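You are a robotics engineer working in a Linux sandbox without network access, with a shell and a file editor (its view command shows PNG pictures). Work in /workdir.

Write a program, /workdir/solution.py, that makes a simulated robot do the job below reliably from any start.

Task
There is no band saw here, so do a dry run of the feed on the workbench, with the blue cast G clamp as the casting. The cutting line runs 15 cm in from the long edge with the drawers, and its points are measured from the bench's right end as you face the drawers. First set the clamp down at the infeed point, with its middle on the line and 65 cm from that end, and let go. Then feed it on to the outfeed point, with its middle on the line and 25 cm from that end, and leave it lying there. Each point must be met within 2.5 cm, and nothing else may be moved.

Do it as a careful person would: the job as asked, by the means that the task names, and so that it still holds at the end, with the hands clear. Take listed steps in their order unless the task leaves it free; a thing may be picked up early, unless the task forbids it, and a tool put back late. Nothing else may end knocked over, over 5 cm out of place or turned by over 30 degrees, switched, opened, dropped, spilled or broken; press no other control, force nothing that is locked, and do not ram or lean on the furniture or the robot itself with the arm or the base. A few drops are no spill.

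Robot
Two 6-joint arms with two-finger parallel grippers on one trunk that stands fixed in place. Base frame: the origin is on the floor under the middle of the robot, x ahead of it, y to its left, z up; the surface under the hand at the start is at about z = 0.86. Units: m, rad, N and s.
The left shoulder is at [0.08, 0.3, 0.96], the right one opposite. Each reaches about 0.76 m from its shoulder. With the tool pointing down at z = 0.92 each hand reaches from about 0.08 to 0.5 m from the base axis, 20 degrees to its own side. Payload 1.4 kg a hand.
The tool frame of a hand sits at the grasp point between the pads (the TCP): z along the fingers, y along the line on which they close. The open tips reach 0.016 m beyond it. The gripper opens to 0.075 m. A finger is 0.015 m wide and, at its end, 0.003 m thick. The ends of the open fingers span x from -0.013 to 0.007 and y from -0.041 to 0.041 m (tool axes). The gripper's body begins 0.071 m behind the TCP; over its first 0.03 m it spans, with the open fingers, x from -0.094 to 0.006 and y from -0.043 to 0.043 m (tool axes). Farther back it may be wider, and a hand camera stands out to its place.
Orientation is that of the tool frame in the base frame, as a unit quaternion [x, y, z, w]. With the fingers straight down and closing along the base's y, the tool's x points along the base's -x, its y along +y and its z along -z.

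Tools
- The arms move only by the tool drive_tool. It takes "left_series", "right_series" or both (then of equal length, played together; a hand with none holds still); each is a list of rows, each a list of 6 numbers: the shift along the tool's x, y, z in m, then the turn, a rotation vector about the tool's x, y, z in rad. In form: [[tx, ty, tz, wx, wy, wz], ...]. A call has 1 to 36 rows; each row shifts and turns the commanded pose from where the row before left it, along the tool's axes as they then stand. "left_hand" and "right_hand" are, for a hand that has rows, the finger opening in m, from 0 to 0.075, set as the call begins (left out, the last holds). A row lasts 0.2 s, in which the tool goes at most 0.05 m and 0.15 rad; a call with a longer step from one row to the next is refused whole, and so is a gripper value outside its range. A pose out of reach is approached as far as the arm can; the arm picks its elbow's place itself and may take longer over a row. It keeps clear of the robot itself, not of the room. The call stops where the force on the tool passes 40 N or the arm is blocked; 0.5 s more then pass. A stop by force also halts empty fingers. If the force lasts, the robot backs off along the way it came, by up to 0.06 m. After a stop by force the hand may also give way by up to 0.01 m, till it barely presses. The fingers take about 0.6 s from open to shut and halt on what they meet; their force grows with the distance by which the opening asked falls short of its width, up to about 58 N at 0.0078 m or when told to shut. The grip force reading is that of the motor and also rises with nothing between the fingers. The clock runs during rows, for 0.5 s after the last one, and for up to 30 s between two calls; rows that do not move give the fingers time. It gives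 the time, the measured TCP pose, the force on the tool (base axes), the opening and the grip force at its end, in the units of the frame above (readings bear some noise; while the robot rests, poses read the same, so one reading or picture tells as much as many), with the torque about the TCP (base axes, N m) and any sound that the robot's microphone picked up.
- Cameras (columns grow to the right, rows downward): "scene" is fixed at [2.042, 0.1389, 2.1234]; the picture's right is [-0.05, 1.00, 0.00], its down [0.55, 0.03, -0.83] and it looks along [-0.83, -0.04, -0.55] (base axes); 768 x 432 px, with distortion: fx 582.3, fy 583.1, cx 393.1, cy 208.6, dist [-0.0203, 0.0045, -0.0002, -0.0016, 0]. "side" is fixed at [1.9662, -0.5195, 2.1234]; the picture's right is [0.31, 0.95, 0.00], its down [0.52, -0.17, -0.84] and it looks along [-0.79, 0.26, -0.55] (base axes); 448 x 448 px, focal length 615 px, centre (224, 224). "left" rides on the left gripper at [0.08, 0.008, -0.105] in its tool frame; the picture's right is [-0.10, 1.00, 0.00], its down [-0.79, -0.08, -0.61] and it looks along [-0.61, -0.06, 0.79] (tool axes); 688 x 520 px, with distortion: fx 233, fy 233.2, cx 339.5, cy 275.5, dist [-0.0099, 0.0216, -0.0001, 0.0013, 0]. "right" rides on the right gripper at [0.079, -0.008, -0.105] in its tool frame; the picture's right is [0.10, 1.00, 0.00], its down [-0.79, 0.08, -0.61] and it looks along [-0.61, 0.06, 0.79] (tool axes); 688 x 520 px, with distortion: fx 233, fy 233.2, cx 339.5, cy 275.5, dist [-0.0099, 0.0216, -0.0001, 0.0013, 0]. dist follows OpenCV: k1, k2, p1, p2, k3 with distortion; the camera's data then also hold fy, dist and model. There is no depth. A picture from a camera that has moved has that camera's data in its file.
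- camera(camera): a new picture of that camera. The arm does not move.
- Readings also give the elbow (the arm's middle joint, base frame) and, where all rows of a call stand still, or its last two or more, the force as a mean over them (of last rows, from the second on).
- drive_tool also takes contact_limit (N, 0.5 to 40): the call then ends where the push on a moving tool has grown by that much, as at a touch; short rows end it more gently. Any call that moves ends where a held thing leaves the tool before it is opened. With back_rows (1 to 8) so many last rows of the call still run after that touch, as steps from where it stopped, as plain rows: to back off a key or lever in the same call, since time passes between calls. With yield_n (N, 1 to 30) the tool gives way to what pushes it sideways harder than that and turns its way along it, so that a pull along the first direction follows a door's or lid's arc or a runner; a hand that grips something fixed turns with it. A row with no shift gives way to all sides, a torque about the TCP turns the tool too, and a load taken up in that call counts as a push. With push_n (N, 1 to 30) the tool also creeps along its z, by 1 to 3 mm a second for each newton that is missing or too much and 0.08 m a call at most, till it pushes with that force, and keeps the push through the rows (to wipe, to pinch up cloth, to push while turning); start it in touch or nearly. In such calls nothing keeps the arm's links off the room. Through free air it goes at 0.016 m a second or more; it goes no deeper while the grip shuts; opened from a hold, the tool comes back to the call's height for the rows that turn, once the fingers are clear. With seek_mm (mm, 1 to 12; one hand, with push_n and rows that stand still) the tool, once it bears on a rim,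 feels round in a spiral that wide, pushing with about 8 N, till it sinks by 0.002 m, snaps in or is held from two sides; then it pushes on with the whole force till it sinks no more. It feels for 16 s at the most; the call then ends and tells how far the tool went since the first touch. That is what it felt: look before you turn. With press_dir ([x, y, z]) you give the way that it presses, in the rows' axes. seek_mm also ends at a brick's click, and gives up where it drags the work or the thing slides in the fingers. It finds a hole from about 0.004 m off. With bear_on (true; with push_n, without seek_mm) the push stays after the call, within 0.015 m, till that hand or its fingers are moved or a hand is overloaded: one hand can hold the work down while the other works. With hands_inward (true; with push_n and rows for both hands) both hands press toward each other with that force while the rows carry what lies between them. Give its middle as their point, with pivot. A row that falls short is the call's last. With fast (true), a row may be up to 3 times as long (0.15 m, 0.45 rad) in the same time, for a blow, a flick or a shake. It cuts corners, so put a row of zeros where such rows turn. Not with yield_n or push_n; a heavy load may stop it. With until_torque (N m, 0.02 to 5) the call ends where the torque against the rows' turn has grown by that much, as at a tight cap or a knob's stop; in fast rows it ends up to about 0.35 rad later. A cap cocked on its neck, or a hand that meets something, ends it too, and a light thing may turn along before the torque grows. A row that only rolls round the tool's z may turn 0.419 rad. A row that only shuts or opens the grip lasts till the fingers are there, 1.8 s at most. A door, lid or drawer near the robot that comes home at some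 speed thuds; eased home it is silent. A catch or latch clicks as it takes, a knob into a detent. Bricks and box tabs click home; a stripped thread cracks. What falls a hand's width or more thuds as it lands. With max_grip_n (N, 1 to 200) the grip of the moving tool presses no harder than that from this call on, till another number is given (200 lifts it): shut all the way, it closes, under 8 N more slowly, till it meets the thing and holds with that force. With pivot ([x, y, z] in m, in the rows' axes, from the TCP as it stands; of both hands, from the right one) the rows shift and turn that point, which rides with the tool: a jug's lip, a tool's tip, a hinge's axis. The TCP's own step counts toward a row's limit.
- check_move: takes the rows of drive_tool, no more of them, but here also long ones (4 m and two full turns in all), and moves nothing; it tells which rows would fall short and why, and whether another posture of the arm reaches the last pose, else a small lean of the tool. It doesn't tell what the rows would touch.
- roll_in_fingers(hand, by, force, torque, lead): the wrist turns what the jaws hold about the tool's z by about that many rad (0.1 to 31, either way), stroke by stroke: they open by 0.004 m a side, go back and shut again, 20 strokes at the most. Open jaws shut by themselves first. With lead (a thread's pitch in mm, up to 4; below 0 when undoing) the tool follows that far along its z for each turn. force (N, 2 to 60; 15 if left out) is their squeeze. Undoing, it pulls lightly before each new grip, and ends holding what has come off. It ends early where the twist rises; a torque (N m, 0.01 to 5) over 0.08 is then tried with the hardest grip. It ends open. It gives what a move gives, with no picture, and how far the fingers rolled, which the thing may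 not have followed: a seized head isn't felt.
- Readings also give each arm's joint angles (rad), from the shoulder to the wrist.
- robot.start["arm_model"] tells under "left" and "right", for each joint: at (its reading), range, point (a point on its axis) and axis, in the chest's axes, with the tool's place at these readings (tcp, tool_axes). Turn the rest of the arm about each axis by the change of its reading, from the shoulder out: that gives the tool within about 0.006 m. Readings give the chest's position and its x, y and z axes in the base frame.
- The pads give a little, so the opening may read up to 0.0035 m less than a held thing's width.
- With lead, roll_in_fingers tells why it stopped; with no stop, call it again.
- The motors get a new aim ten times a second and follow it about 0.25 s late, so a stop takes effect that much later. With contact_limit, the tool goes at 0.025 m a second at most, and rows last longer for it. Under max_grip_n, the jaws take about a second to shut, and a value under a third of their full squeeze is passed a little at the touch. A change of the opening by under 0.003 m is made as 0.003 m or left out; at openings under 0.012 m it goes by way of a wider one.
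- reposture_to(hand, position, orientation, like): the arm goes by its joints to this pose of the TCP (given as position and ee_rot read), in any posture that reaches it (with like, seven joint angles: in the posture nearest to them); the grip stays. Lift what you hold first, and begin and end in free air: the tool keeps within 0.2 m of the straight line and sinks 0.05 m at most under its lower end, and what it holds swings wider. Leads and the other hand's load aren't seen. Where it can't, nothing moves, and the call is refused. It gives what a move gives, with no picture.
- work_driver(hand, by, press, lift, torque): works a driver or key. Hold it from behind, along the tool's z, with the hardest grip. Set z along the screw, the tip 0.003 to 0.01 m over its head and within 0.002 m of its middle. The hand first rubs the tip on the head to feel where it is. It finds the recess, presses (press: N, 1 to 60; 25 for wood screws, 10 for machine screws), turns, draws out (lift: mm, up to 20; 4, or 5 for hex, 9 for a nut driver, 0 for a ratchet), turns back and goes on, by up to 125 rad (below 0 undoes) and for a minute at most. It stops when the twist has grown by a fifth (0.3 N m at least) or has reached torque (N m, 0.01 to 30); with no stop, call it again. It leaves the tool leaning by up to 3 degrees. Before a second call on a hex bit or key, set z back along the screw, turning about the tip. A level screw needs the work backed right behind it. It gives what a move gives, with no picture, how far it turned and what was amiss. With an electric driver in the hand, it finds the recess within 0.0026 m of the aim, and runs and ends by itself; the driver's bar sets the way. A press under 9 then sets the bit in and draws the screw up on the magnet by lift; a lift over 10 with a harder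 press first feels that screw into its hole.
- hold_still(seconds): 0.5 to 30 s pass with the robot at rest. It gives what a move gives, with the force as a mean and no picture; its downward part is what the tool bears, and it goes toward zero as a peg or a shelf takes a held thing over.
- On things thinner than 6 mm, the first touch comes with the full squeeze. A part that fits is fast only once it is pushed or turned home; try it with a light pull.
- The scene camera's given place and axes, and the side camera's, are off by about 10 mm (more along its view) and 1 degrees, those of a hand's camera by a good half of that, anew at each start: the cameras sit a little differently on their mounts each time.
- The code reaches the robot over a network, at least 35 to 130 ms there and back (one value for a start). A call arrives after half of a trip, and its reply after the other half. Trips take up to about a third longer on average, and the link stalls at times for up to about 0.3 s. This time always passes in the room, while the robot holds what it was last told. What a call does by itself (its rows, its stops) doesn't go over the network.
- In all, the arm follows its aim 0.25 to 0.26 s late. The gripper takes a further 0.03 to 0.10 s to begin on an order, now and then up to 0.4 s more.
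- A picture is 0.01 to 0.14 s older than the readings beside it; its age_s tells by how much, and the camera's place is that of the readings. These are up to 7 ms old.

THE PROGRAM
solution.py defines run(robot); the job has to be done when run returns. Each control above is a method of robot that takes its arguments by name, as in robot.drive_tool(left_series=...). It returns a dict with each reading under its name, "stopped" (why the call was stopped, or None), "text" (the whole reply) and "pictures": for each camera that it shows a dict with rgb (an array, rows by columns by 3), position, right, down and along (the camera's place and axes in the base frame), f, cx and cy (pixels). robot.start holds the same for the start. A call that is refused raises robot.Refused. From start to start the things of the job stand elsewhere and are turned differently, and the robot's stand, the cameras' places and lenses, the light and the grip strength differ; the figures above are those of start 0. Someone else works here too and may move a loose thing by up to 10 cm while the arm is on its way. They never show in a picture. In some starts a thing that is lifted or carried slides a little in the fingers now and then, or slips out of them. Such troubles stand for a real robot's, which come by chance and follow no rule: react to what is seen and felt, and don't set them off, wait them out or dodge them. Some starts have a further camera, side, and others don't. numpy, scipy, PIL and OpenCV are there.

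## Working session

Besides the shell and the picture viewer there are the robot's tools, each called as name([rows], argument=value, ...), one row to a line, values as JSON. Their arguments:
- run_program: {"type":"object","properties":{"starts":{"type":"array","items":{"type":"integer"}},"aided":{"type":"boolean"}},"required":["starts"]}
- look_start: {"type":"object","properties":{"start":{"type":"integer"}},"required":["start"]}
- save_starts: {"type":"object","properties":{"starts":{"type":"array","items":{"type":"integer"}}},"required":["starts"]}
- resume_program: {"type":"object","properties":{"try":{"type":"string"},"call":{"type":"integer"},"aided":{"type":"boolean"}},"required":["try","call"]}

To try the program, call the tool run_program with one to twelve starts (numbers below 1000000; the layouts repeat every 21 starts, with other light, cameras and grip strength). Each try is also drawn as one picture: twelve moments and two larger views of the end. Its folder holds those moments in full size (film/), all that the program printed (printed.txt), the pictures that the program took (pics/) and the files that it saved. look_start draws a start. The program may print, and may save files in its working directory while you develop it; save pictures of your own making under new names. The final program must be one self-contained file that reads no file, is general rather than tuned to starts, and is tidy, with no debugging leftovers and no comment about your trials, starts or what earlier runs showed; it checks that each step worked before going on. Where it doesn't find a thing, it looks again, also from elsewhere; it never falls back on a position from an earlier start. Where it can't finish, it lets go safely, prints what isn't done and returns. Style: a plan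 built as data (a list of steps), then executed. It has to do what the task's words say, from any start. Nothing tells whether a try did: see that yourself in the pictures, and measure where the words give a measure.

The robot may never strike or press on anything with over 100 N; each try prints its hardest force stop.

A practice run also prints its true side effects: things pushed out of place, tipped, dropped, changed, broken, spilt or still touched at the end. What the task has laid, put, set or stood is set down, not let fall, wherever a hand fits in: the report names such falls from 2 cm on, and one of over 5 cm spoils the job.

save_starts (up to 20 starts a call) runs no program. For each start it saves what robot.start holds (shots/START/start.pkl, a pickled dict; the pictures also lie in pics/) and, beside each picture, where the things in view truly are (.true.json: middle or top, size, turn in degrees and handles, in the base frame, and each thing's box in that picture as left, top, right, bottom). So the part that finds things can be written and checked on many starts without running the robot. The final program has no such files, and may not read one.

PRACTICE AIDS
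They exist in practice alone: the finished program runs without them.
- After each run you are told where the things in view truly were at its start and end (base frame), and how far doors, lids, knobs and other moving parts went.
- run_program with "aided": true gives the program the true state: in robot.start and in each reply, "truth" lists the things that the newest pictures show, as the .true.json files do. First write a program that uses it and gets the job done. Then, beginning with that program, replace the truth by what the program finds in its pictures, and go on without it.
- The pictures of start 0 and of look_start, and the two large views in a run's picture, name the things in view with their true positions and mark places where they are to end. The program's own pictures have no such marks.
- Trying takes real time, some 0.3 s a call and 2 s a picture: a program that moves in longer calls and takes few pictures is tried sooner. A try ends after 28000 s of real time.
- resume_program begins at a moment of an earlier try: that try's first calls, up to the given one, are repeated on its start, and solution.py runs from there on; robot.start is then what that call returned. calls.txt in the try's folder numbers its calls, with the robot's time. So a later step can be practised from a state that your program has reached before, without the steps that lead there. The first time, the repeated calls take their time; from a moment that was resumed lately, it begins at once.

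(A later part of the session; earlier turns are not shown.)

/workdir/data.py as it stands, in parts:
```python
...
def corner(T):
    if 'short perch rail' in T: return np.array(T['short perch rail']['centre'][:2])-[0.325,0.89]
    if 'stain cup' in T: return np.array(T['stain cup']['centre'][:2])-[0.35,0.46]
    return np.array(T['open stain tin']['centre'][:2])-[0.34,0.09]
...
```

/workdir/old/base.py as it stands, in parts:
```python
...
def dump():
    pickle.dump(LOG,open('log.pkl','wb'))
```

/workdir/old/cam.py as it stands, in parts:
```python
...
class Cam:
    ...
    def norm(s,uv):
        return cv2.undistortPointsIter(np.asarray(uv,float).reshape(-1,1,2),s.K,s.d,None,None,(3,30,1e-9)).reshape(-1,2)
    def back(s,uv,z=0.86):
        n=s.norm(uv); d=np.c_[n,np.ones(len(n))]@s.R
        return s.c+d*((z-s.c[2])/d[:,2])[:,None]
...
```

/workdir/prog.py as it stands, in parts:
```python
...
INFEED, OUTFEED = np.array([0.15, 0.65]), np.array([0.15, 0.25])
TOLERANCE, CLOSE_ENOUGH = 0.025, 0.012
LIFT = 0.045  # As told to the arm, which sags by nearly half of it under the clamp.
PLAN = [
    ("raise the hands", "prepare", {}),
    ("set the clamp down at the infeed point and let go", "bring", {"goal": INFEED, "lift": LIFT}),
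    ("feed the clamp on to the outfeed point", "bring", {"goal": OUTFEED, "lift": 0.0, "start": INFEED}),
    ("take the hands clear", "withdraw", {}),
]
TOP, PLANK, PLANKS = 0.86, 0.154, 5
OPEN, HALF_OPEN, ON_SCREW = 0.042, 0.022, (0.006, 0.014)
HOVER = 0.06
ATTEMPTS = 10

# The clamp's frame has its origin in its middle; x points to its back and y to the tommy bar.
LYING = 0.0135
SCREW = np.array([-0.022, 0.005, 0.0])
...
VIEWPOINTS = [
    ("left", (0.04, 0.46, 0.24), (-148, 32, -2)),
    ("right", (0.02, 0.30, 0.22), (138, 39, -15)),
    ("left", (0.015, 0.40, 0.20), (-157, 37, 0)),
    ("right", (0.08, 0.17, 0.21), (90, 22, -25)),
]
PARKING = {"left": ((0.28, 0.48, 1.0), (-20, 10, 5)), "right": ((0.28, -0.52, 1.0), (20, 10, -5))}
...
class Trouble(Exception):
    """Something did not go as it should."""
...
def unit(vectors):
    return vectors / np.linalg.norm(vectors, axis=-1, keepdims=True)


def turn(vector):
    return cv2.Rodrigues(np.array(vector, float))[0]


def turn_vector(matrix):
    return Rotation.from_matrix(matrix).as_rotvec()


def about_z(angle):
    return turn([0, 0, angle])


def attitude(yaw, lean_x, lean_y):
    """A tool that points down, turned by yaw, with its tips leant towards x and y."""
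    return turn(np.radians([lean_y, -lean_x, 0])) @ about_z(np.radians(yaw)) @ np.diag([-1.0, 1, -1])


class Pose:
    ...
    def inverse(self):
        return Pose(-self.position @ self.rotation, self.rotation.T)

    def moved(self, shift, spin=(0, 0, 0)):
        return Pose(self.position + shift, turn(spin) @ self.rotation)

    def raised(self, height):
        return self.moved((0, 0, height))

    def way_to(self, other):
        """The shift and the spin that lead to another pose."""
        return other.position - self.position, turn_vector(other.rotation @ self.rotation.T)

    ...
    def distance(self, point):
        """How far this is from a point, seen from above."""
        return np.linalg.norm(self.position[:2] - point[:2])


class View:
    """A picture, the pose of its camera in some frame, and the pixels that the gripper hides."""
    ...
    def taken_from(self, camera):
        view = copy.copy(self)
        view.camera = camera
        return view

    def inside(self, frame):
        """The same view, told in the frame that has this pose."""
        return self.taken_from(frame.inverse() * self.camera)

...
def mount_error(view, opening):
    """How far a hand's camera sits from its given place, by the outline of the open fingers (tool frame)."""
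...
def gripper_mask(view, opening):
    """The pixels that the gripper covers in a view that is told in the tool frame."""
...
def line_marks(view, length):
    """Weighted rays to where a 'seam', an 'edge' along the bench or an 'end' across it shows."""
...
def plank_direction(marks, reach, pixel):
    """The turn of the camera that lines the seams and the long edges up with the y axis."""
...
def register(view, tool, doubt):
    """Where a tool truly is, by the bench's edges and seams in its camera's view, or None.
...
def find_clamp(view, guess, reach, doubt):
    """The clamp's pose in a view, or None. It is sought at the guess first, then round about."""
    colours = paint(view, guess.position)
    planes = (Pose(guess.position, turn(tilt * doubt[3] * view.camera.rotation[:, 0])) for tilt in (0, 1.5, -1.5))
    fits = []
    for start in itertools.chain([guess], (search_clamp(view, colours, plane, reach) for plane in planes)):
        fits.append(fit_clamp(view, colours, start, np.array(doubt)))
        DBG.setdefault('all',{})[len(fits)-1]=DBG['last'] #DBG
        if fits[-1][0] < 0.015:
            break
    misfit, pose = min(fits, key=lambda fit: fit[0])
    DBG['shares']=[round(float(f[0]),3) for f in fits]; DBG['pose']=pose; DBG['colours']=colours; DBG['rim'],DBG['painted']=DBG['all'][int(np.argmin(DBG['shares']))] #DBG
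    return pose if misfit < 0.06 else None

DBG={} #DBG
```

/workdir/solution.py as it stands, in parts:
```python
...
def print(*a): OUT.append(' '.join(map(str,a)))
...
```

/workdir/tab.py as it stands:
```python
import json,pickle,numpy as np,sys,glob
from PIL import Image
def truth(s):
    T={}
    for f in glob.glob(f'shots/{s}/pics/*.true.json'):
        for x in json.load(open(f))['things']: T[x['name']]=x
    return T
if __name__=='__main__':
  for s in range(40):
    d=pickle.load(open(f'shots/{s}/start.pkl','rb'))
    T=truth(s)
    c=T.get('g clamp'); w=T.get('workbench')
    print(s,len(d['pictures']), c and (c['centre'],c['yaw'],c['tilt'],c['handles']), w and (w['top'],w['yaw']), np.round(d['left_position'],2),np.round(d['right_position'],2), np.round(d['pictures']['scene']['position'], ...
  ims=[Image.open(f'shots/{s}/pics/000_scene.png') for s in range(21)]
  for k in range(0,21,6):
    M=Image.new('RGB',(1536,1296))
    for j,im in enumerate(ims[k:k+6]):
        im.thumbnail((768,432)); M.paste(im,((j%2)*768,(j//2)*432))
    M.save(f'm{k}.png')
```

```bash
cd /workdir; python3 - <<'EOF'
s=open('prog.py').read()
s=s.replace("return pose if misfit < 0.06 else None","return pose if misfit < 0.05 else None").replace("if fits[-1][0] < 0.015:","if fits[-1][0] < 0.02:")
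a=s.index('DBG={} #DBG')
s=s[:a]+'''
# ---------------------------------------------------------------- moving

class Arm:
    """One arm: its kinematics, its camera, its last readings and the pose that it was last told."""

    def __init__(self, robot, side):
        self.robot, self.side = robot, side
        model, chest = robot.start["arm_model"][side], np.array(robot.start["chest position"])
        free = [i for i, (low, high) in enumerate(model["range"]) if high > low]
        self.home, self.range, points, axes = (np.array(model[key])[free] for key in ("at", "range", "point", "axis"))
        self.points, self.axes = points + chest, unit(axes)
        self.tool = Pose(model["tcp"] + chest, Rotation.from_matrix(np.transpose(model["tool_axes"])).as_matrix())
        self.note(robot.start)
        self.aim = self.pose
        self.mount = mount_error(View(robot.start["pictures"][side]).inside(self.pose), self.opening)

    def note(self, reply):
        self.pose = Pose(reply[self.side + "_position"], Rotation.from_quat(reply[self.side + "_ee_rot"]).as_matrix())
        self.opening = reply[self.side + "_grip_width"]

    def look(self):
        view = View(self.robot.camera(camera=self.side)["pictures"][self.side])
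        view.camera = view.camera.moved(self.pose.rotation @ self.mount)
        view.hidden = gripper_mask(view.inside(self.pose), self.opening)
        return view

    def forward(self, angles):
        """The tool's pose at these joint angles, and its Jacobian."""
        link, points, axes = Pose((0, 0, 0)), [], []
        for point, axis, angle in zip(self.points, self.axes, angles - self.home):
            points.append(link.position + link.rotation @ point)
            axes.append(link.rotation @ axis)
            rotation = link.rotation @ turn(axis * angle)
            link = Pose(points[-1] - rotation @ point, rotation)
        pose = link * self.tool
        return pose, np.c_[np.cross(axes, pose.position - points), 0.2 * np.array(axes)].T

    def solve(self, pose, margin=0.08):
        """Joint angles for a pose, this far inside their ranges, or None."""
        angles = self.home
        for _ in range(25):
            now, jacobian = self.forward(angles)
            shift, spin = now.way_to(pose)
            miss = np.r_[shift, 0.2 * spin]
            if np.linalg.norm(miss) < 3e-4:
                return angles
            step = jacobian.T @ np.linalg.solve(jacobian @ jacobian.T + 1e-4 * np.eye(6), miss)
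            angles = np.clip(angles + step / max(1, np.abs(step).max() / 0.4),
                             self.range[:, 0] + margin, self.range[:, 1] - margin)
        return None

    def play(self, poses, grip=None, feeling=False):
        """Drive through the poses. A stop is trouble, unless the hand is feeling its way."""
        options = {"contact_limit": 18} if feeling else {}
        if grip is not None:
            options[self.side + "_hand"] = grip
        for first in range(0, len(poses), 36):
            path = [self.aim] + poses[first:first + 36]
            rows = [np.concatenate(np.array(a.way_to(b)) @ a.rotation).tolist() for a, b in zip(path, path[1:])]
            try:
                reply = self.robot.drive_tool(**{self.side + "_series": rows}, **options)
            except self.robot.Refused as refusal:
                raise Trouble(f"a move was refused: {refusal}")
            self.note(reply)
            stop = reply["stopped"] or "out of reach" in reply["text"] and f"the {self.side} hand fell short"
            self.aim = self.pose if stop else path[-1]
            log(self.side[0],len(rows),'aim',path[-1].position.round(3),'err',((self.pose.position-path[-1].position)*1000).round(0),'F',reply[self.side+'_contact_force'],'w',self.opening,'t',reply['time'],stop or '') #DBG
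            if stop and not feeling:
                raise Trouble(stop)
            if stop:
                return

    def line(self, pose, pace=0.025, **options):
        shift, spin = self.aim.way_to(pose)
        count = int(max(np.linalg.norm(shift) / pace, np.linalg.norm(spin) / (4 * pace))) + 1
        self.play([self.aim.moved(shift * t, spin * t) for t in np.arange(1, count + 1) / count], **options)

    def swing(self, pose, **options):
        """Go to a pose by turning the joints evenly, which stays within their ranges."""
        start, end = self.solve(self.aim, margin=-0.1), self.solve(pose)
        if start is None or end is None:
            raise Trouble(f"the {self.side} hand has no way there")
        for count in itertools.count(int(np.abs(end - start).max() / 0.14) + 1):
            path = [self.aim] + [self.forward(angles)[0] for angles in np.linspace(start, end, count + 1)[1:]]
            if all((np.linalg.norm(a.way_to(b), axis=1) < (0.045, 0.14)).all() for a, b in zip(path, path[1:])):
                return self.play(path[1:], **options)

    def reach(self, pose, rounds, **options):
        """Go to a pose, aiming past it by as much as the soft joints leave the tool behind."""
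        for _ in range(rounds):
            if np.linalg.norm(pose.position - self.pose.position) > 0.003:
                self.line(pose.moved(np.clip(self.aim.position - self.pose.position, -0.02, 0.02)), 0.012, **options)

    def grip(self, opening):
        self.play([self.aim] * 2, grip=opening, feeling=True)

    def holds_screw(self):
        return ON_SCREW[0] < self.opening < ON_SCREW[1]


class Grasp:
    """A hold across the clamp's screw, pitched along it and rolled round it to reach farther."""

    def __init__(self, arm, way, pitch, roll):
        self.arm, self.rotation = arm, attitude(90 * way, roll, pitch * way)
        self.name = arm.side, way, pitch, roll #DBG
        self.strain = pitch**2 + 3 * roll**2

    def pose(self, clamp, opening=OPEN):
        """Where the tool has the screw between its fingers, and the lower tip just clears the bench."""
        rotation = about_z(clamp.yaw()) @ self.rotation
        local = clamp.rotation.T @ rotation
        tips = np.array([(x, y * (opening / 2 + 0.003), 0.016) for x in (-0.01, 0.005) for y in (-1, 1)])
        centred = SCREW + 0.003 * local[:, 0]
        too_low = 0.001 - LYING - centred[2] - np.min(tips @ local[2])
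        return Pose((clamp * Pose(centred + local[:, 2] * too_low / local[2, 2])).position, rotation)

    def reaches(self, clamp):
        """Whether the arm can hold the clamp there and lift it, with some reach to spare."""
        pose = self.pose(clamp)
        pose = pose.moved(0.02 * unit((pose.position - self.arm.points[0]) * (1, 1, 0)))
        return all(self.arm.solve(pose.raised(height)) is not None for height in (HOVER, 0))


def lying_at(point, yaw):
    return Pose((*point[:2], LYING), about_z(yaw))


# ---------------------------------------------------------------- the job

class Job:
    def __init__(self, robot):
        self.robot = robot
        self.arms = {side: Arm(robot, side) for side in ("left", "right")}
        self.unparked = list(self.arms.values())
        self.grasps = sorted((Grasp(*choice) for choice in itertools.product(
            self.arms.values(), (-1, 1), range(-10, 31, 5), range(-40, 41, 5))), key=lambda grasp: grasp.strain)
        # Until the bench is seen, it is sought with its edge under the hands and the two points either side.
        self.bench = Pose((self.arms["left"].pose.position[0] - 0.04, -(INFEED[1] + OUTFEED[1]) / 2, TOP))
        self.bench_doubt = 0.05
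        self.clamp = None

    def prepare(self):
        """Lift the hands, take the bench's direction from the fixed cameras and find the clamp."""
        for arm in self.arms.values():
            arm.line(arm.aim.raised(0.08))
        views = [View(picture).inside(self.bench) for name, picture in self.robot.start["pictures"].items()
                 if name not in self.arms]
        yaw = np.mean([plank_direction(line_marks(view, 1.6), 0.15, 1 / view.focus[0])[2] for view in views])
        self.bench.rotation = about_z(-yaw)
        self.locate()

    def withdraw(self, but=None):
        for arm in self.unparked:
            if arm is not but:
                position, angles = PARKING[arm.side]
                arm.swing(Pose(position, attitude(*angles)))
        self.unparked = [but] if but else []

    def locate(self):
        """Find where the clamp lies on the bench, from one viewpoint after another."""
        in_use = [arm.side for arm in self.unparked]
        for side, position, angles in sorted(VIEWPOINTS, key=lambda viewpoint: viewpoint[0] not in in_use):
            arm, viewpoint = self.arms[side], self.bench * Pose(position, attitude(*angles))
            if arm.solve(viewpoint) is None:
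                continue
            self.withdraw(but=arm)
            arm.swing(viewpoint, grip=0.0)
            view, read = arm.look().inside(self.bench), self.bench.inverse() * arm.pose
            true = register(view, read, np.array([self.bench_doubt] * 2 + [0.007] + [0.055] * 3))
            log('REG',side,DBG['n'],round(DBG['score'],1),round(DBG['second'],1),(DBG['change'][:3]*1000).round(0),np.degrees(DBG['change'][3:]).round(1),true is not None) #DBG
            if true is None:
                continue
            self.bench = self.bench * Pose((read.position - true.position) * (1, 1, 0))
            self.bench_doubt = 0.015
            clamp = find_clamp(view.taken_from(true * read.inverse() * view.camera), lying_at((0.22, 0.45), 0),
                               (0.25, 0.45), (0.02, 0.02, 0.001, 0.01, 0.01, 0.2))
            log('LOC',DBG['shares'],DBG['pose'].position.round(3),round(np.degrees(DBG['pose'].yaw()),1),'bench',self.bench.position.round(3),round(np.degrees(self.bench.yaw()),1),truth()) #DBG
            if clamp is not None:
                self.clamp = lying_at(clamp.position, clamp.yaw())
                return
        raise Trouble("the clamp or the bench's corner is not to be seen")

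    def leg(self, clamp, point):
        """The easiest grasp that takes the clamp onto the line and along it to a point, and its route."""
        on_line = lying_at((point[0], clamp.position[1]), clamp.yaw())
        ends = [lying_at(point, yaw) for yaw in (np.pi * round(clamp.yaw() / np.pi), clamp.yaw())]
        for grasp in self.grasps:
            if grasp.reaches(self.bench * clamp) and grasp.reaches(self.bench * on_line):
                for end in ends:
                    if grasp.reaches(self.bench * end):
                        return grasp.strain, grasp, [on_line, end]
        return np.inf, None, []

    def next_leg(self, goal):
        """Straight to the goal, or to the line before the robot's chest, where the other hand can take over."""
        strain, grasp, route = self.leg(self.clamp, goal)
        between = goal[0], self.bench.inverse().position[1]
        if strain > HANDING_OVER and self.clamp.distance(between) > 0.03:
            first = self.leg(self.clamp, between)
            if first[1] and max(first[0], self.leg(first[2][-1], goal)[0]) + HANDING_OVER < strain:
                _, grasp, route = first
        if grasp is None:
            raise Trouble("the clamp lies out of reach")
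        log('LEG',grasp.name,strain,route[-1].position.round(3)) #DBG
        return grasp, route

    def take(self, grasp):
        """Close a hand on the screw. Returns the clamp's pose as that hand's readings have it."""
        arm, seen = grasp.arm, self.bench * self.clamp
        self.withdraw(but=arm)
        arm.swing(grasp.pose(seen).raised(HOVER), grip=OPEN)
        for allowed, height, rounds in ((0.035, 0.03, 2), (0.012, 0, 1), (0.012, 0, 1)):
            before, seen = seen, find_clamp(arm.look(), seen, (0.12, 0.12), CLOSE_DOUBT)
            log('SEE',DBG['shares'],((DBG['pose'].position-before.position)*1000).round(0),np.degrees(turn_vector(DBG['pose'].rotation)).round(1),truth()) #DBG
            if seen is None or seen.distance(before.position) > allowed:
                raise Trouble("the clamp is not where it was")
            arm.reach(grasp.pose(seen).raised(height), rounds, feeling=height == 0)
        log('MISS',((grasp.pose(seen).position - arm.pose.position)*1000).round(0)) #DBG
        if np.linalg.norm(grasp.pose(seen).position - arm.pose.position) > 0.01:
            raise Trouble("the fingers did not get round the screw")
        arm.line(arm.aim.moved(grasp.pose(seen).way_to(grasp.pose(seen, HALF_OPEN))[0]), grip=HALF_OPEN, feeling=True)
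        arm.grip(0.0)
        if not arm.holds_screw():
            raise Trouble("the fingers did not close on the screw")
        return seen

    def carry(self, arm, seen, route, lift):
        """Move the held clamp along a route and leave it resting on the bench at its end."""
        hold = seen.inverse() * Pose(arm.pose.position, arm.aim.rotation)
        start = self.bench * self.clamp
        route = [seen.moved(*start.way_to(self.bench * place)) for place in route]
        end = route[-1] = route[-1].raised(min(0, TOP + LYING - seen.position[2]))
        try:
            for place in [seen] * (lift > 0) + route:
                arm.line((place * hold).raised(lift), 0.018)
        finally:
            if lift and arm.holds_screw():
                arm.line(arm.aim.raised((end * hold).position[2] - arm.aim.position[2]), feeling=True)
        if not arm.holds_screw():
            raise Trouble("the clamp slipped out of the fingers")
        held = find_clamp(arm.look(), arm.pose * hold.inverse(), (0.05, 0.05), CLOSE_DOUBT)
        log('HELD',DBG['shares'],((end.position-DBG['pose'].position)*1000).round(0),truth()) #DBG
        if held is not None:
            place = arm.pose.position + end.position - held.position
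            for _ in range(3):
                if arm.pose.distance(place) > 0.004:
                    arm.line(arm.aim.moved((place - arm.pose.position) * (1, 1, 0)), 0.01)

    def let_go(self, arm):
        """Ease off, so that the hand does not spring away, then open the fingers and rise."""
        if arm.opening < HALF_OPEN + 0.01:
            arm.line(Pose(arm.pose.position, arm.aim.rotation), feeling=True)
            arm.grip(OPEN)
        arm.line(arm.aim.raised(max(0, TOP + 0.025 + HOVER - arm.pose.position[2])), 0.015)

    def bring(self, goal, lift, start=None):
        """Bring the clamp to a point, beginning at another if one is given, and see that it lies there."""
        for _ in range(ATTEMPTS):
            if start is not None and self.clamp.distance(start) > 0.8 * TOLERANCE:
                print("The clamp was moved off its starting point; putting it back.")
                self.bring(start, LIFT)
            grasp, route = self.next_leg(goal)
            set_down = False
            try:
                seen = self.take(grasp)
                start = None
                self.carry(grasp.arm, seen, route, lift)
                set_down = True
            except Trouble as trouble:
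                print(f"Looking again, as {trouble}.")
            finally:
                self.let_go(grasp.arm)
            self.locate()
            if set_down and self.clamp.distance(goal) < CLOSE_ENOUGH:
                print(f"The clamp lies {1000 * self.clamp.distance(goal):.0f} mm from the point.")
                return
        raise Trouble(f"the clamp is still {1000 * self.clamp.distance(goal):.0f} mm from the point")


def run(robot):
    job = Job(robot)
    for number, (name, action, arguments) in enumerate(PLAN):
        try:
            getattr(job, action)(**arguments)
        except Trouble as trouble:
            print(f"Stopped, as {trouble}. Not done: " + "; ".join(step[0] for step in PLAN[number:]) + ".")
            return
        print(f"Done: {name}.")
DBG={} #DBG
def log(*a): print(*a,file=DBG['out'],flush=True) #DBG
def truth(): return DBG.get('truth','') #DBG
'''
s=s.replace("ATTEMPTS = 10\n","ATTEMPTS = 10\nHANDING_OVER = 300  # The strain of a grasp that a change of hands is worth.\nCLOSE_DOUBT = (0.02, 0.02, 0.012, 0.08, 0.08, 0.2)  # Of the clamp's place and turn, in a close look.\n")
s=s.replace('("raise the hands", "prepare", {})','("find the bench and the clamp", "prepare", {})')
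open('prog.py','w').write(s)
EOF
cat > dev.py <<'EOF'

import pickle,traceback,time
_run=run
class Rec:
    def __init__(s,r): s.r=r; s.start=r.start; s.Refused=r.Refused; s.L=[('start','',r.start,r.start)]; s.last=r.start
    def drive_tool(s,**k): s.last=s.r.drive_tool(**k); return s.last
    def camera(s,camera):
        r=s.r.camera(camera=camera); s.L.append(('pic',camera,r,s.last))
        t=[t for t in r.get('truth',[]) if t['name']=='g clamp']
        DBG['truth']=f"#{len(s.L)-1} "+(f"TRUE {t[0]['centre']} {t[0]['yaw']+90} tilt {t[0]['tilt']}" if t else '')
        return r
def run(robot):
    np.set_printoptions(suppress=True,linewidth=200)
    DBG['out']=open('out.txt','w'); R=Rec(robot)
    try: _run(R)
    except Exception: print(traceback.format_exc()[-600:])
    pickle.dump(R.L,open('log.pkl','wb'))
EOF
cat > mk.sh <<'EOF'
if [ "$1" = dev ]; then cat prog.py dev.py > solution.py; else grep -v '#DBG$' prog.py > solution.py; fi
python3 -m py_compile solution.py
EOF
sh mk.sh dev
cat > u4.py <<'EOF'
from prog import *; import pickle,time,sys,data
from tab import truth as TR
DBG['out']=sys.stdout; np.set_printoptions(suppress=True)
class R: pass
for s in range(21):
    r=R(); r.start=pickle.load(open(f'shots/{s}/start.pkl','rb')); T=TR(s); c0=data.corner(T)
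    j=Job(r); j.bench=Pose([*c0,TOP]); t=time.time()
    vp=[int(j.arms[a].solve(j.bench.moved((dx,dy,0))*Pose(p,attitude(*g))) is not None) for a,p,g in VIEWPOINTS for dx,dy in((0.02,-0.02),(0.02,0.02),(-0.02,0))]
    j.clamp=lying_at(np.array(T['g clamp']['centre'][:2])-c0,0); out=[]; DBG['out']=open('/dev/null','w')
    c=j.clamp.position[:2].round(2)
    for goal in(INFEED,OUTFEED):
        while j.clamp.distance(goal)>0.001:
            g,route=j.next_leg(goal); out.append((g.name[0][0],*g.name[1:],round(float(route[-1].position[1]),2))); j.clamp=route[-1]
    print(s,c0.round(2),c,''.join(map(str,vp)),out,round(time.time()-t,1))
EOF
python3 u4.py
```

```text
0 [ 0.31 -0.38] [0.14 0.48] 111111111100 [('l', 1, 0, 0, 0.65), ('l', -1, 15, 5, 0.38), ('r', 1, 15, 5, 0.25)] 3.1
1 [ 0.41 -0.38] [0.21 0.44] 101111101000 [('l', 1, -5, 25, 0.65), ('l', -1, 25, 15, 0.38), ('r', 1, 30, 15, 0.25)] 10.5
2 [ 0.41 -0.43] [0.11 0.37] 111111111101 [('r', 1, 30, 15, 0.43), ('l', -1, 25, 15, 0.65), ('l', -1, 25, 15, 0.43), ('r', 1, 30, 15, 0.25)] 12.7
3 [ 0.36 -0.43] [0.17 0.28] 111111111111 [('r', 1, 20, 10, 0.43), ('l', -1, 20, 10, 0.65), ('l', -1, 20, 10, 0.43), ('r', 1, 20, 10, 0.25)] 10.0
4 [ 0.36 -0.43] [0.17 0.34] 111111111111 [('r', 1, 20, 10, 0.43), ('l', -1, 20, 10, 0.65), ('l', -1, 20, 10, 0.43), ('r', 1, 20, 10, 0.25)] 9.0
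5 [ 0.36 -0.43] [0.16 0.5 ] 111111111111 [('l', 1, -5, 5, 0.65), ('l', -1, 20, 10, 0.43), ('r', 1, 20, 10, 0.25)] 5.4
6 [ 0.36 -0.48] [0.17 0.42] 011111111111 [('r', 1, 20, 10, 0.48), ('l', -1, 20, 10, 0.65), ('l', -1, 20, 10, 0.48), ('r', 1, 20, 10, 0.25)] 8.8
7 [ 0.31 -0.43] [0.06 0.42] 111111111111 [('l', -1, 15, 5, 0.65), ('l', -1, 15, 5, 0.43), ('r', 1, 15, 5, 0.25)] 4.6
8 [ 0.36 -0.38] [0.21 0.36] 111111111100 [('l', -1, 25, 20, 0.65), ('l', -1, 20, 10, 0.38), ('r', 1, 20, 10, 0.25)] 8.8
9 [ 0.36 -0.43] [0.09 0.42] 111111111111 [('l', -1, 20, 10, 0.65), ('l', -1, 20, 10, 0.43), ('r', 1, 20, 10, 0.25)] 7.0
10 [ 0.31 -0.43] [0.18 0.5 ] 111111111111 [('l', 1, -10, 0, 0.65), ('l', -1, 15, 5, 0.43), ('r', 1, 15, 5, 0.25)] 3.8
11 [ 0.36 -0.43] [0.23 0.36] 111111111111 [('r', 1, 15, 20, 0.43), ('l', -1, 20, 10, 0.65), ('l', -1, 20, 10, 0.43), ('r', 1, 20, 10, 0.25)] 9.8
12 [ 0.31 -0.38] [0.08 0.32] 111111111100 [('r', 1, 15, 5, 0.38), ('l', -1, 15, 5, 0.65), ('l', -1, 15, 5, 0.38), ('r', 1, 15, 5, 0.25)] 4.5
13 [ 0.36 -0.43] [0.14 0.44] 111111111111 [('l', -1, 15, 10, 0.65), ('l', -1, 20, 10, 0.43), ('r', 1, 20, 10, 0.25)] 5.5
14 [ 0.36 -0.43] [0.2  0.29] 111111111111 [('r', 1, 20, 10, 0.43), ('l', -1, 20, 10, 0.65), ('l', -1, 20, 10, 0.43), ('r', 1, 20, 10, 0.25)] 10.2
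15 [ 0.41 -0.43] [0.15 0.45] 111111111101 [('l', -1, 30, 10, 0.65), ('l', -1, 25, 15, 0.43), ('r', 1, 30, 15, 0.25)] 8.1
16 [ 0.36 -0.38] [0.2  0.28] 111111111100 [('r', 1, 20, 10, 0.38), ('l', -1, 20, 10, 0.65), ('l', -1, 20, 10, 0.38), ('r', 1, 20, 10, 0.25)] 8.7
17 [ 0.41 -0.38] [0.12 0.49] 101111101000 [('l', 1, 0, 10, 0.65), ('l', -1, 25, 15, 0.38), ('r', 1, 30, 15, 0.25)] 6.8
18 [ 0.31 -0.48] [0.18 0.29] 111111111111 [('r', 1, 15, 5, 0.48), ('l', -1, 15, 5, 0.65), ('l', -1, 15, 5, 0.48), ('r', 1, 15, 5, 0.25)] 7.1
19 [ 0.41 -0.38] [0.11 0.45] 101111101000 [('l', 1, -5, 10, 0.65), ('l', -1, 25, 15, 0.38), ('r', 1, 30, 15, 0.25)] 9.4
20 [ 0.36 -0.43] [0.16 0.43] 111111111111 [('l', -1, 15, 15, 0.65), ('l', -1, 20, 10, 0.43), ('r', 1, 20, 10, 0.25)] 6.2
```

```bash
cd /workdir; python3 - <<'EOF'
s=open('prog.py').read()
s=s.replace("return all(self.arm.solve(pose.raised(height)) is not None for height in (HOVER, 0))","return all(self.arm.solve(pose.raised(height), (0.08,) * 5 + (0.25,)) is not None for height in (HOVER, 0))")
s=s.replace('("left", (0.04, 0.46, 0.24), (-148, 32, -2))','("left", (0.025, 0.45, 0.23), (-148, 34, -4))').replace('("right", (0.08, 0.17, 0.21), (90, 22, -25))','("right", (0.06, 0.14, 0.19), (90, 22, -22))')
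open('prog.py','w').write(s)
EOF
sh mk.sh dev; python3 u4.py | cut -c1-150
```

```text
0 [ 0.31 -0.38] [0.14 0.48] 111111111111 [('l', -1, 5, 0, 0.65), ('l', -1, 15, 5, 0.38), ('r', 1, 15, 5, 0.25)] 3.2
1 [ 0.41 -0.38] [0.21 0.44] 111111101111 [('l', -1, 20, 25, 0.65), ('l', -1, 25, 15, 0.38), ('r', 1, 30, 15, 0.25)] 10.8
2 [ 0.41 -0.43] [0.11 0.37] 111111111111 [('r', 1, 30, 15, 0.43), ('l', -1, 25, 15, 0.65), ('l', -1, 25, 15, 0.43), ('r', 1, 30, 15, 0.25)] 11.8
3 [ 0.36 -0.43] [0.17 0.28] 111111111111 [('r', 1, 20, 10, 0.43), ('l', -1, 20, 10, 0.65), ('l', -1, 20, 10, 0.43), ('r', 1, 20, 10, 0.25)] 9.0
4 [ 0.36 -0.43] [0.17 0.34] 111111111111 [('r', 1, 20, 10, 0.43), ('l', -1, 20, 10, 0.65), ('l', -1, 20, 10, 0.43), ('r', 1, 20, 10, 0.25)] 8.7
5 [ 0.36 -0.43] [0.16 0.5 ] 111111111111 [('l', -1, 10, 10, 0.65), ('l', -1, 20, 10, 0.43), ('r', 1, 20, 10, 0.25)] 6.6
6 [ 0.36 -0.48] [0.17 0.42] 111111111111 [('r', 1, 20, 10, 0.48), ('l', -1, 20, 10, 0.65), ('l', -1, 20, 10, 0.48), ('r', 1, 20, 10, 0.25)] 7.8
7 [ 0.31 -0.43] [0.06 0.42] 111111111111 [('l', -1, 15, 5, 0.65), ('l', -1, 15, 5, 0.43), ('r', 1, 15, 5, 0.25)] 3.7
8 [ 0.36 -0.38] [0.21 0.36] 111111111111 [('l', -1, 25, 20, 0.65), ('l', -1, 20, 10, 0.38), ('r', 1, 20, 10, 0.25)] 7.4
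9 [ 0.36 -0.43] [0.09 0.42] 111111111111 [('l', -1, 20, 10, 0.65), ('l', -1, 20, 10, 0.43), ('r', 1, 20, 10, 0.25)] 6.7
10 [ 0.31 -0.43] [0.18 0.5 ] 111111111111 [('l', -1, 10, 5, 0.65), ('l', -1, 15, 5, 0.43), ('r', 1, 15, 5, 0.25)] 3.5
11 [ 0.36 -0.43] [0.23 0.36] 111111111111 [('r', 1, 15, 20, 0.43), ('l', -1, 20, 10, 0.65), ('l', -1, 20, 10, 0.43), ('r', 1, 20, 10, 0.25)] 8.7
12 [ 0.31 -0.38] [0.08 0.32] 111111111111 [('r', 1, 15, 5, 0.38), ('l', -1, 15, 5, 0.65), ('l', -1, 15, 5, 0.38), ('r', 1, 15, 5, 0.25)] 4.1
13 [ 0.36 -0.43] [0.14 0.44] 111111111111 [('l', -1, 15, 10, 0.65), ('l', -1, 20, 10, 0.43), ('r', 1, 20, 10, 0.25)] 5.1
14 [ 0.36 -0.43] [0.2  0.29] 111111111111 [('r', 1, 20, 10, 0.43), ('l', -1, 20, 10, 0.65), ('l', -1, 20, 10, 0.43), ('r', 1, 20, 10, 0.25)] 8.6
15 [ 0.41 -0.43] [0.15 0.45] 111111111111 [('l', -1, 30, 10, 0.65), ('l', -1, 25, 15, 0.43), ('r', 1, 30, 15, 0.25)] 7.4
16 [ 0.36 -0.38] [0.2  0.28] 111111111111 [('r', 1, 20, 10, 0.38), ('l', -1, 20, 10, 0.65), ('l', -1, 20, 10, 0.38), ('r', 1, 20, 10, 0.25)] 7.9
17 [ 0.41 -0.38] [0.12 0.49] 111111101111 [('l', -1, 15, 10, 0.65), ('l', -1, 25, 15, 0.38), ('r', 1, 30, 15, 0.25)] 8.6
18 [ 0.31 -0.48] [0.18 0.29] 111111111111 [('r', 1, 15, 5, 0.48), ('l', -1, 15, 5, 0.65), ('l', -1, 15, 5, 0.48), ('r', 1, 15, 5, 0.25)] 6.0
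19 [ 0.41 -0.38] [0.11 0.45] 111111101111 [('l', -1, 20, 10, 0.65), ('l', -1, 25, 15, 0.38), ('r', 1, 30, 15, 0.25)] 8.7
20 [ 0.36 -0.43] [0.16 0.43] 111111111111 [('l', -1, 15, 15, 0.65), ('l', -1, 20, 10, 0.43), ('r', 1, 20, 10, 0.25)] 5.7
```

run_program(starts=[85,86,95], aided=true)

```text
start 85: the program ran to its end; ended at 108 s after 65 calls; force stops 0; side effects: none; picture: runs/009_start85/film.png
truly, at the start (base frame, m): g clamp middle [0.624, 0.059, 0.873], turned -90.0 degrees; middle bench drawer middle [0.616, 0.42, 0.73], slid to 0.0 (shut 0.0, open 0.33); open stain tin middle [0.75, -0.29, 0.918], turned -90.0 degrees; right bench drawer middle [0.616, -0.04, 0.73], slid to 0.0 (shut 0.0, open 0.33); short perch rail middle [0.735, 0.51, 0.879], turned -89.0 degrees; stain cup middle [0.76, 0.08, 0.896], turned -90.0 degrees
truly, at the end (base frame, m): g clamp middle [0.56, -0.135, 0.873], turned -94.0 degrees; middle bench drawer middle [0.616, 0.42, 0.73], slid to 0.0 (shut 0.0, open 0.33)
truly, parts that move: middle bench drawer slides from 0 (shut) to 330 (open) mm: 0 at the start, 0 to 0 on the way, 0 at the end; right bench drawer slides from 0 (shut) to 330 (open) mm: 0 at the start, 0 to 0 on the way, 0 at the end
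Done: find the bench and the clamp.
The clamp lies 10 mm from the point.
Done: set the clamp down at the infeed point and let go.
The clamp lies 4 mm from the point.
Done: feed the clamp on to the outfeed point.
Done: take the hands clear.

start 86: the program ran to its end; ended at 179 s after 124 calls; force stops 0; side effects: none; picture: runs/009_start86/film.png
truly, at the start (base frame, m): g clamp middle [0.518, -0.058, 0.873], turned -90.0 degrees; middle bench drawer middle [0.616, 0.37, 0.73], slid to 0.0 (shut 0.0, open 0.33); right bench drawer middle [0.616, -0.09, 0.73], slid to 0.0 (shut 0.0, open 0.33); open stain tin middle [0.75, -0.34, 0.918], turned -90.0 degrees; short perch rail middle [0.735, 0.46, 0.879], turned -89.0 degrees
truly, at the end (base frame, m): g clamp middle [0.558, -0.175, 0.873], turned -92.0 degrees; middle bench drawer middle [0.616, 0.37, 0.73], slid to 0.0 (shut 0.0, open 0.33)
truly, parts that move: middle bench drawer slides from 0 (shut) to 330 (open) mm: 0 at the start, 0 to 0 on the way, 0 at the end; right bench drawer slides from 0 (shut) to 330 (open) mm: 0 at the start, 0 to 0 on the way, 0 at the end
Done: find the bench and the clamp.
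Looking again, as stopped in row 5 (left hand): the held thing left the tool; the commanded pose is now the measured one.
The clamp lies 6 mm from the point.
Done: set the clamp down at the infeed point and let go.
The clamp lies 3 mm from the point.
Done: feed the clamp on to the outfeed point.
Done: take the hands clear.

start 95: the program ran to its end; ended at 135 s after 88 calls; force stops 0; side effects: none; picture: runs/009_start95/film.png
truly, at the start (base frame, m): g clamp middle [0.59, -0.07, 0.873], turned -90.0 degrees; middle bench drawer middle [0.566, 0.37, 0.73], slid to 0.0 (shut 0.0, open 0.33); open stain tin middle [0.7, -0.34, 0.918], turned -90.0 degrees; right bench drawer middle [0.566, -0.09, 0.73], slid to 0.0 (shut 0.0, open 0.33); short perch rail middle [0.685, 0.46, 0.879], turned -89.0 degrees; red brush middle [0.8, 0.23, 0.865], turned -86.0 degrees; stain cup middle [0.71, 0.03, 0.896], turned -90.0 degrees; stirring stick middle [0.805, -0.155, 0.862], turned 0.0 degrees
truly, at the end (base frame, m): g clamp middle [0.509, -0.179, 0.873], turned -91.0 degrees; middle bench drawer middle [0.566, 0.37, 0.73], slid to 0.0 (shut 0.0, open 0.33); short perch rail middle [0.685, 0.46, 0.879], turned -89.0 degrees
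truly, parts that move: middle bench drawer slides from 0 (shut) to 330 (open) mm: 0 at the start, 0 to 0 on the way, 0 at the end; right bench drawer slides from 0 (shut) to 330 (open) mm: 0 at the start, 0 to 0 on the way, 0 at the end
Done: find the bench and the clamp.
The clamp lies 10 mm from the point.
Done: set the clamp down at the infeed point and let go.
The clamp lies 3 mm from the point.
Done: feed the clamp on to the outfeed point.
Done: take the hands clear.
```

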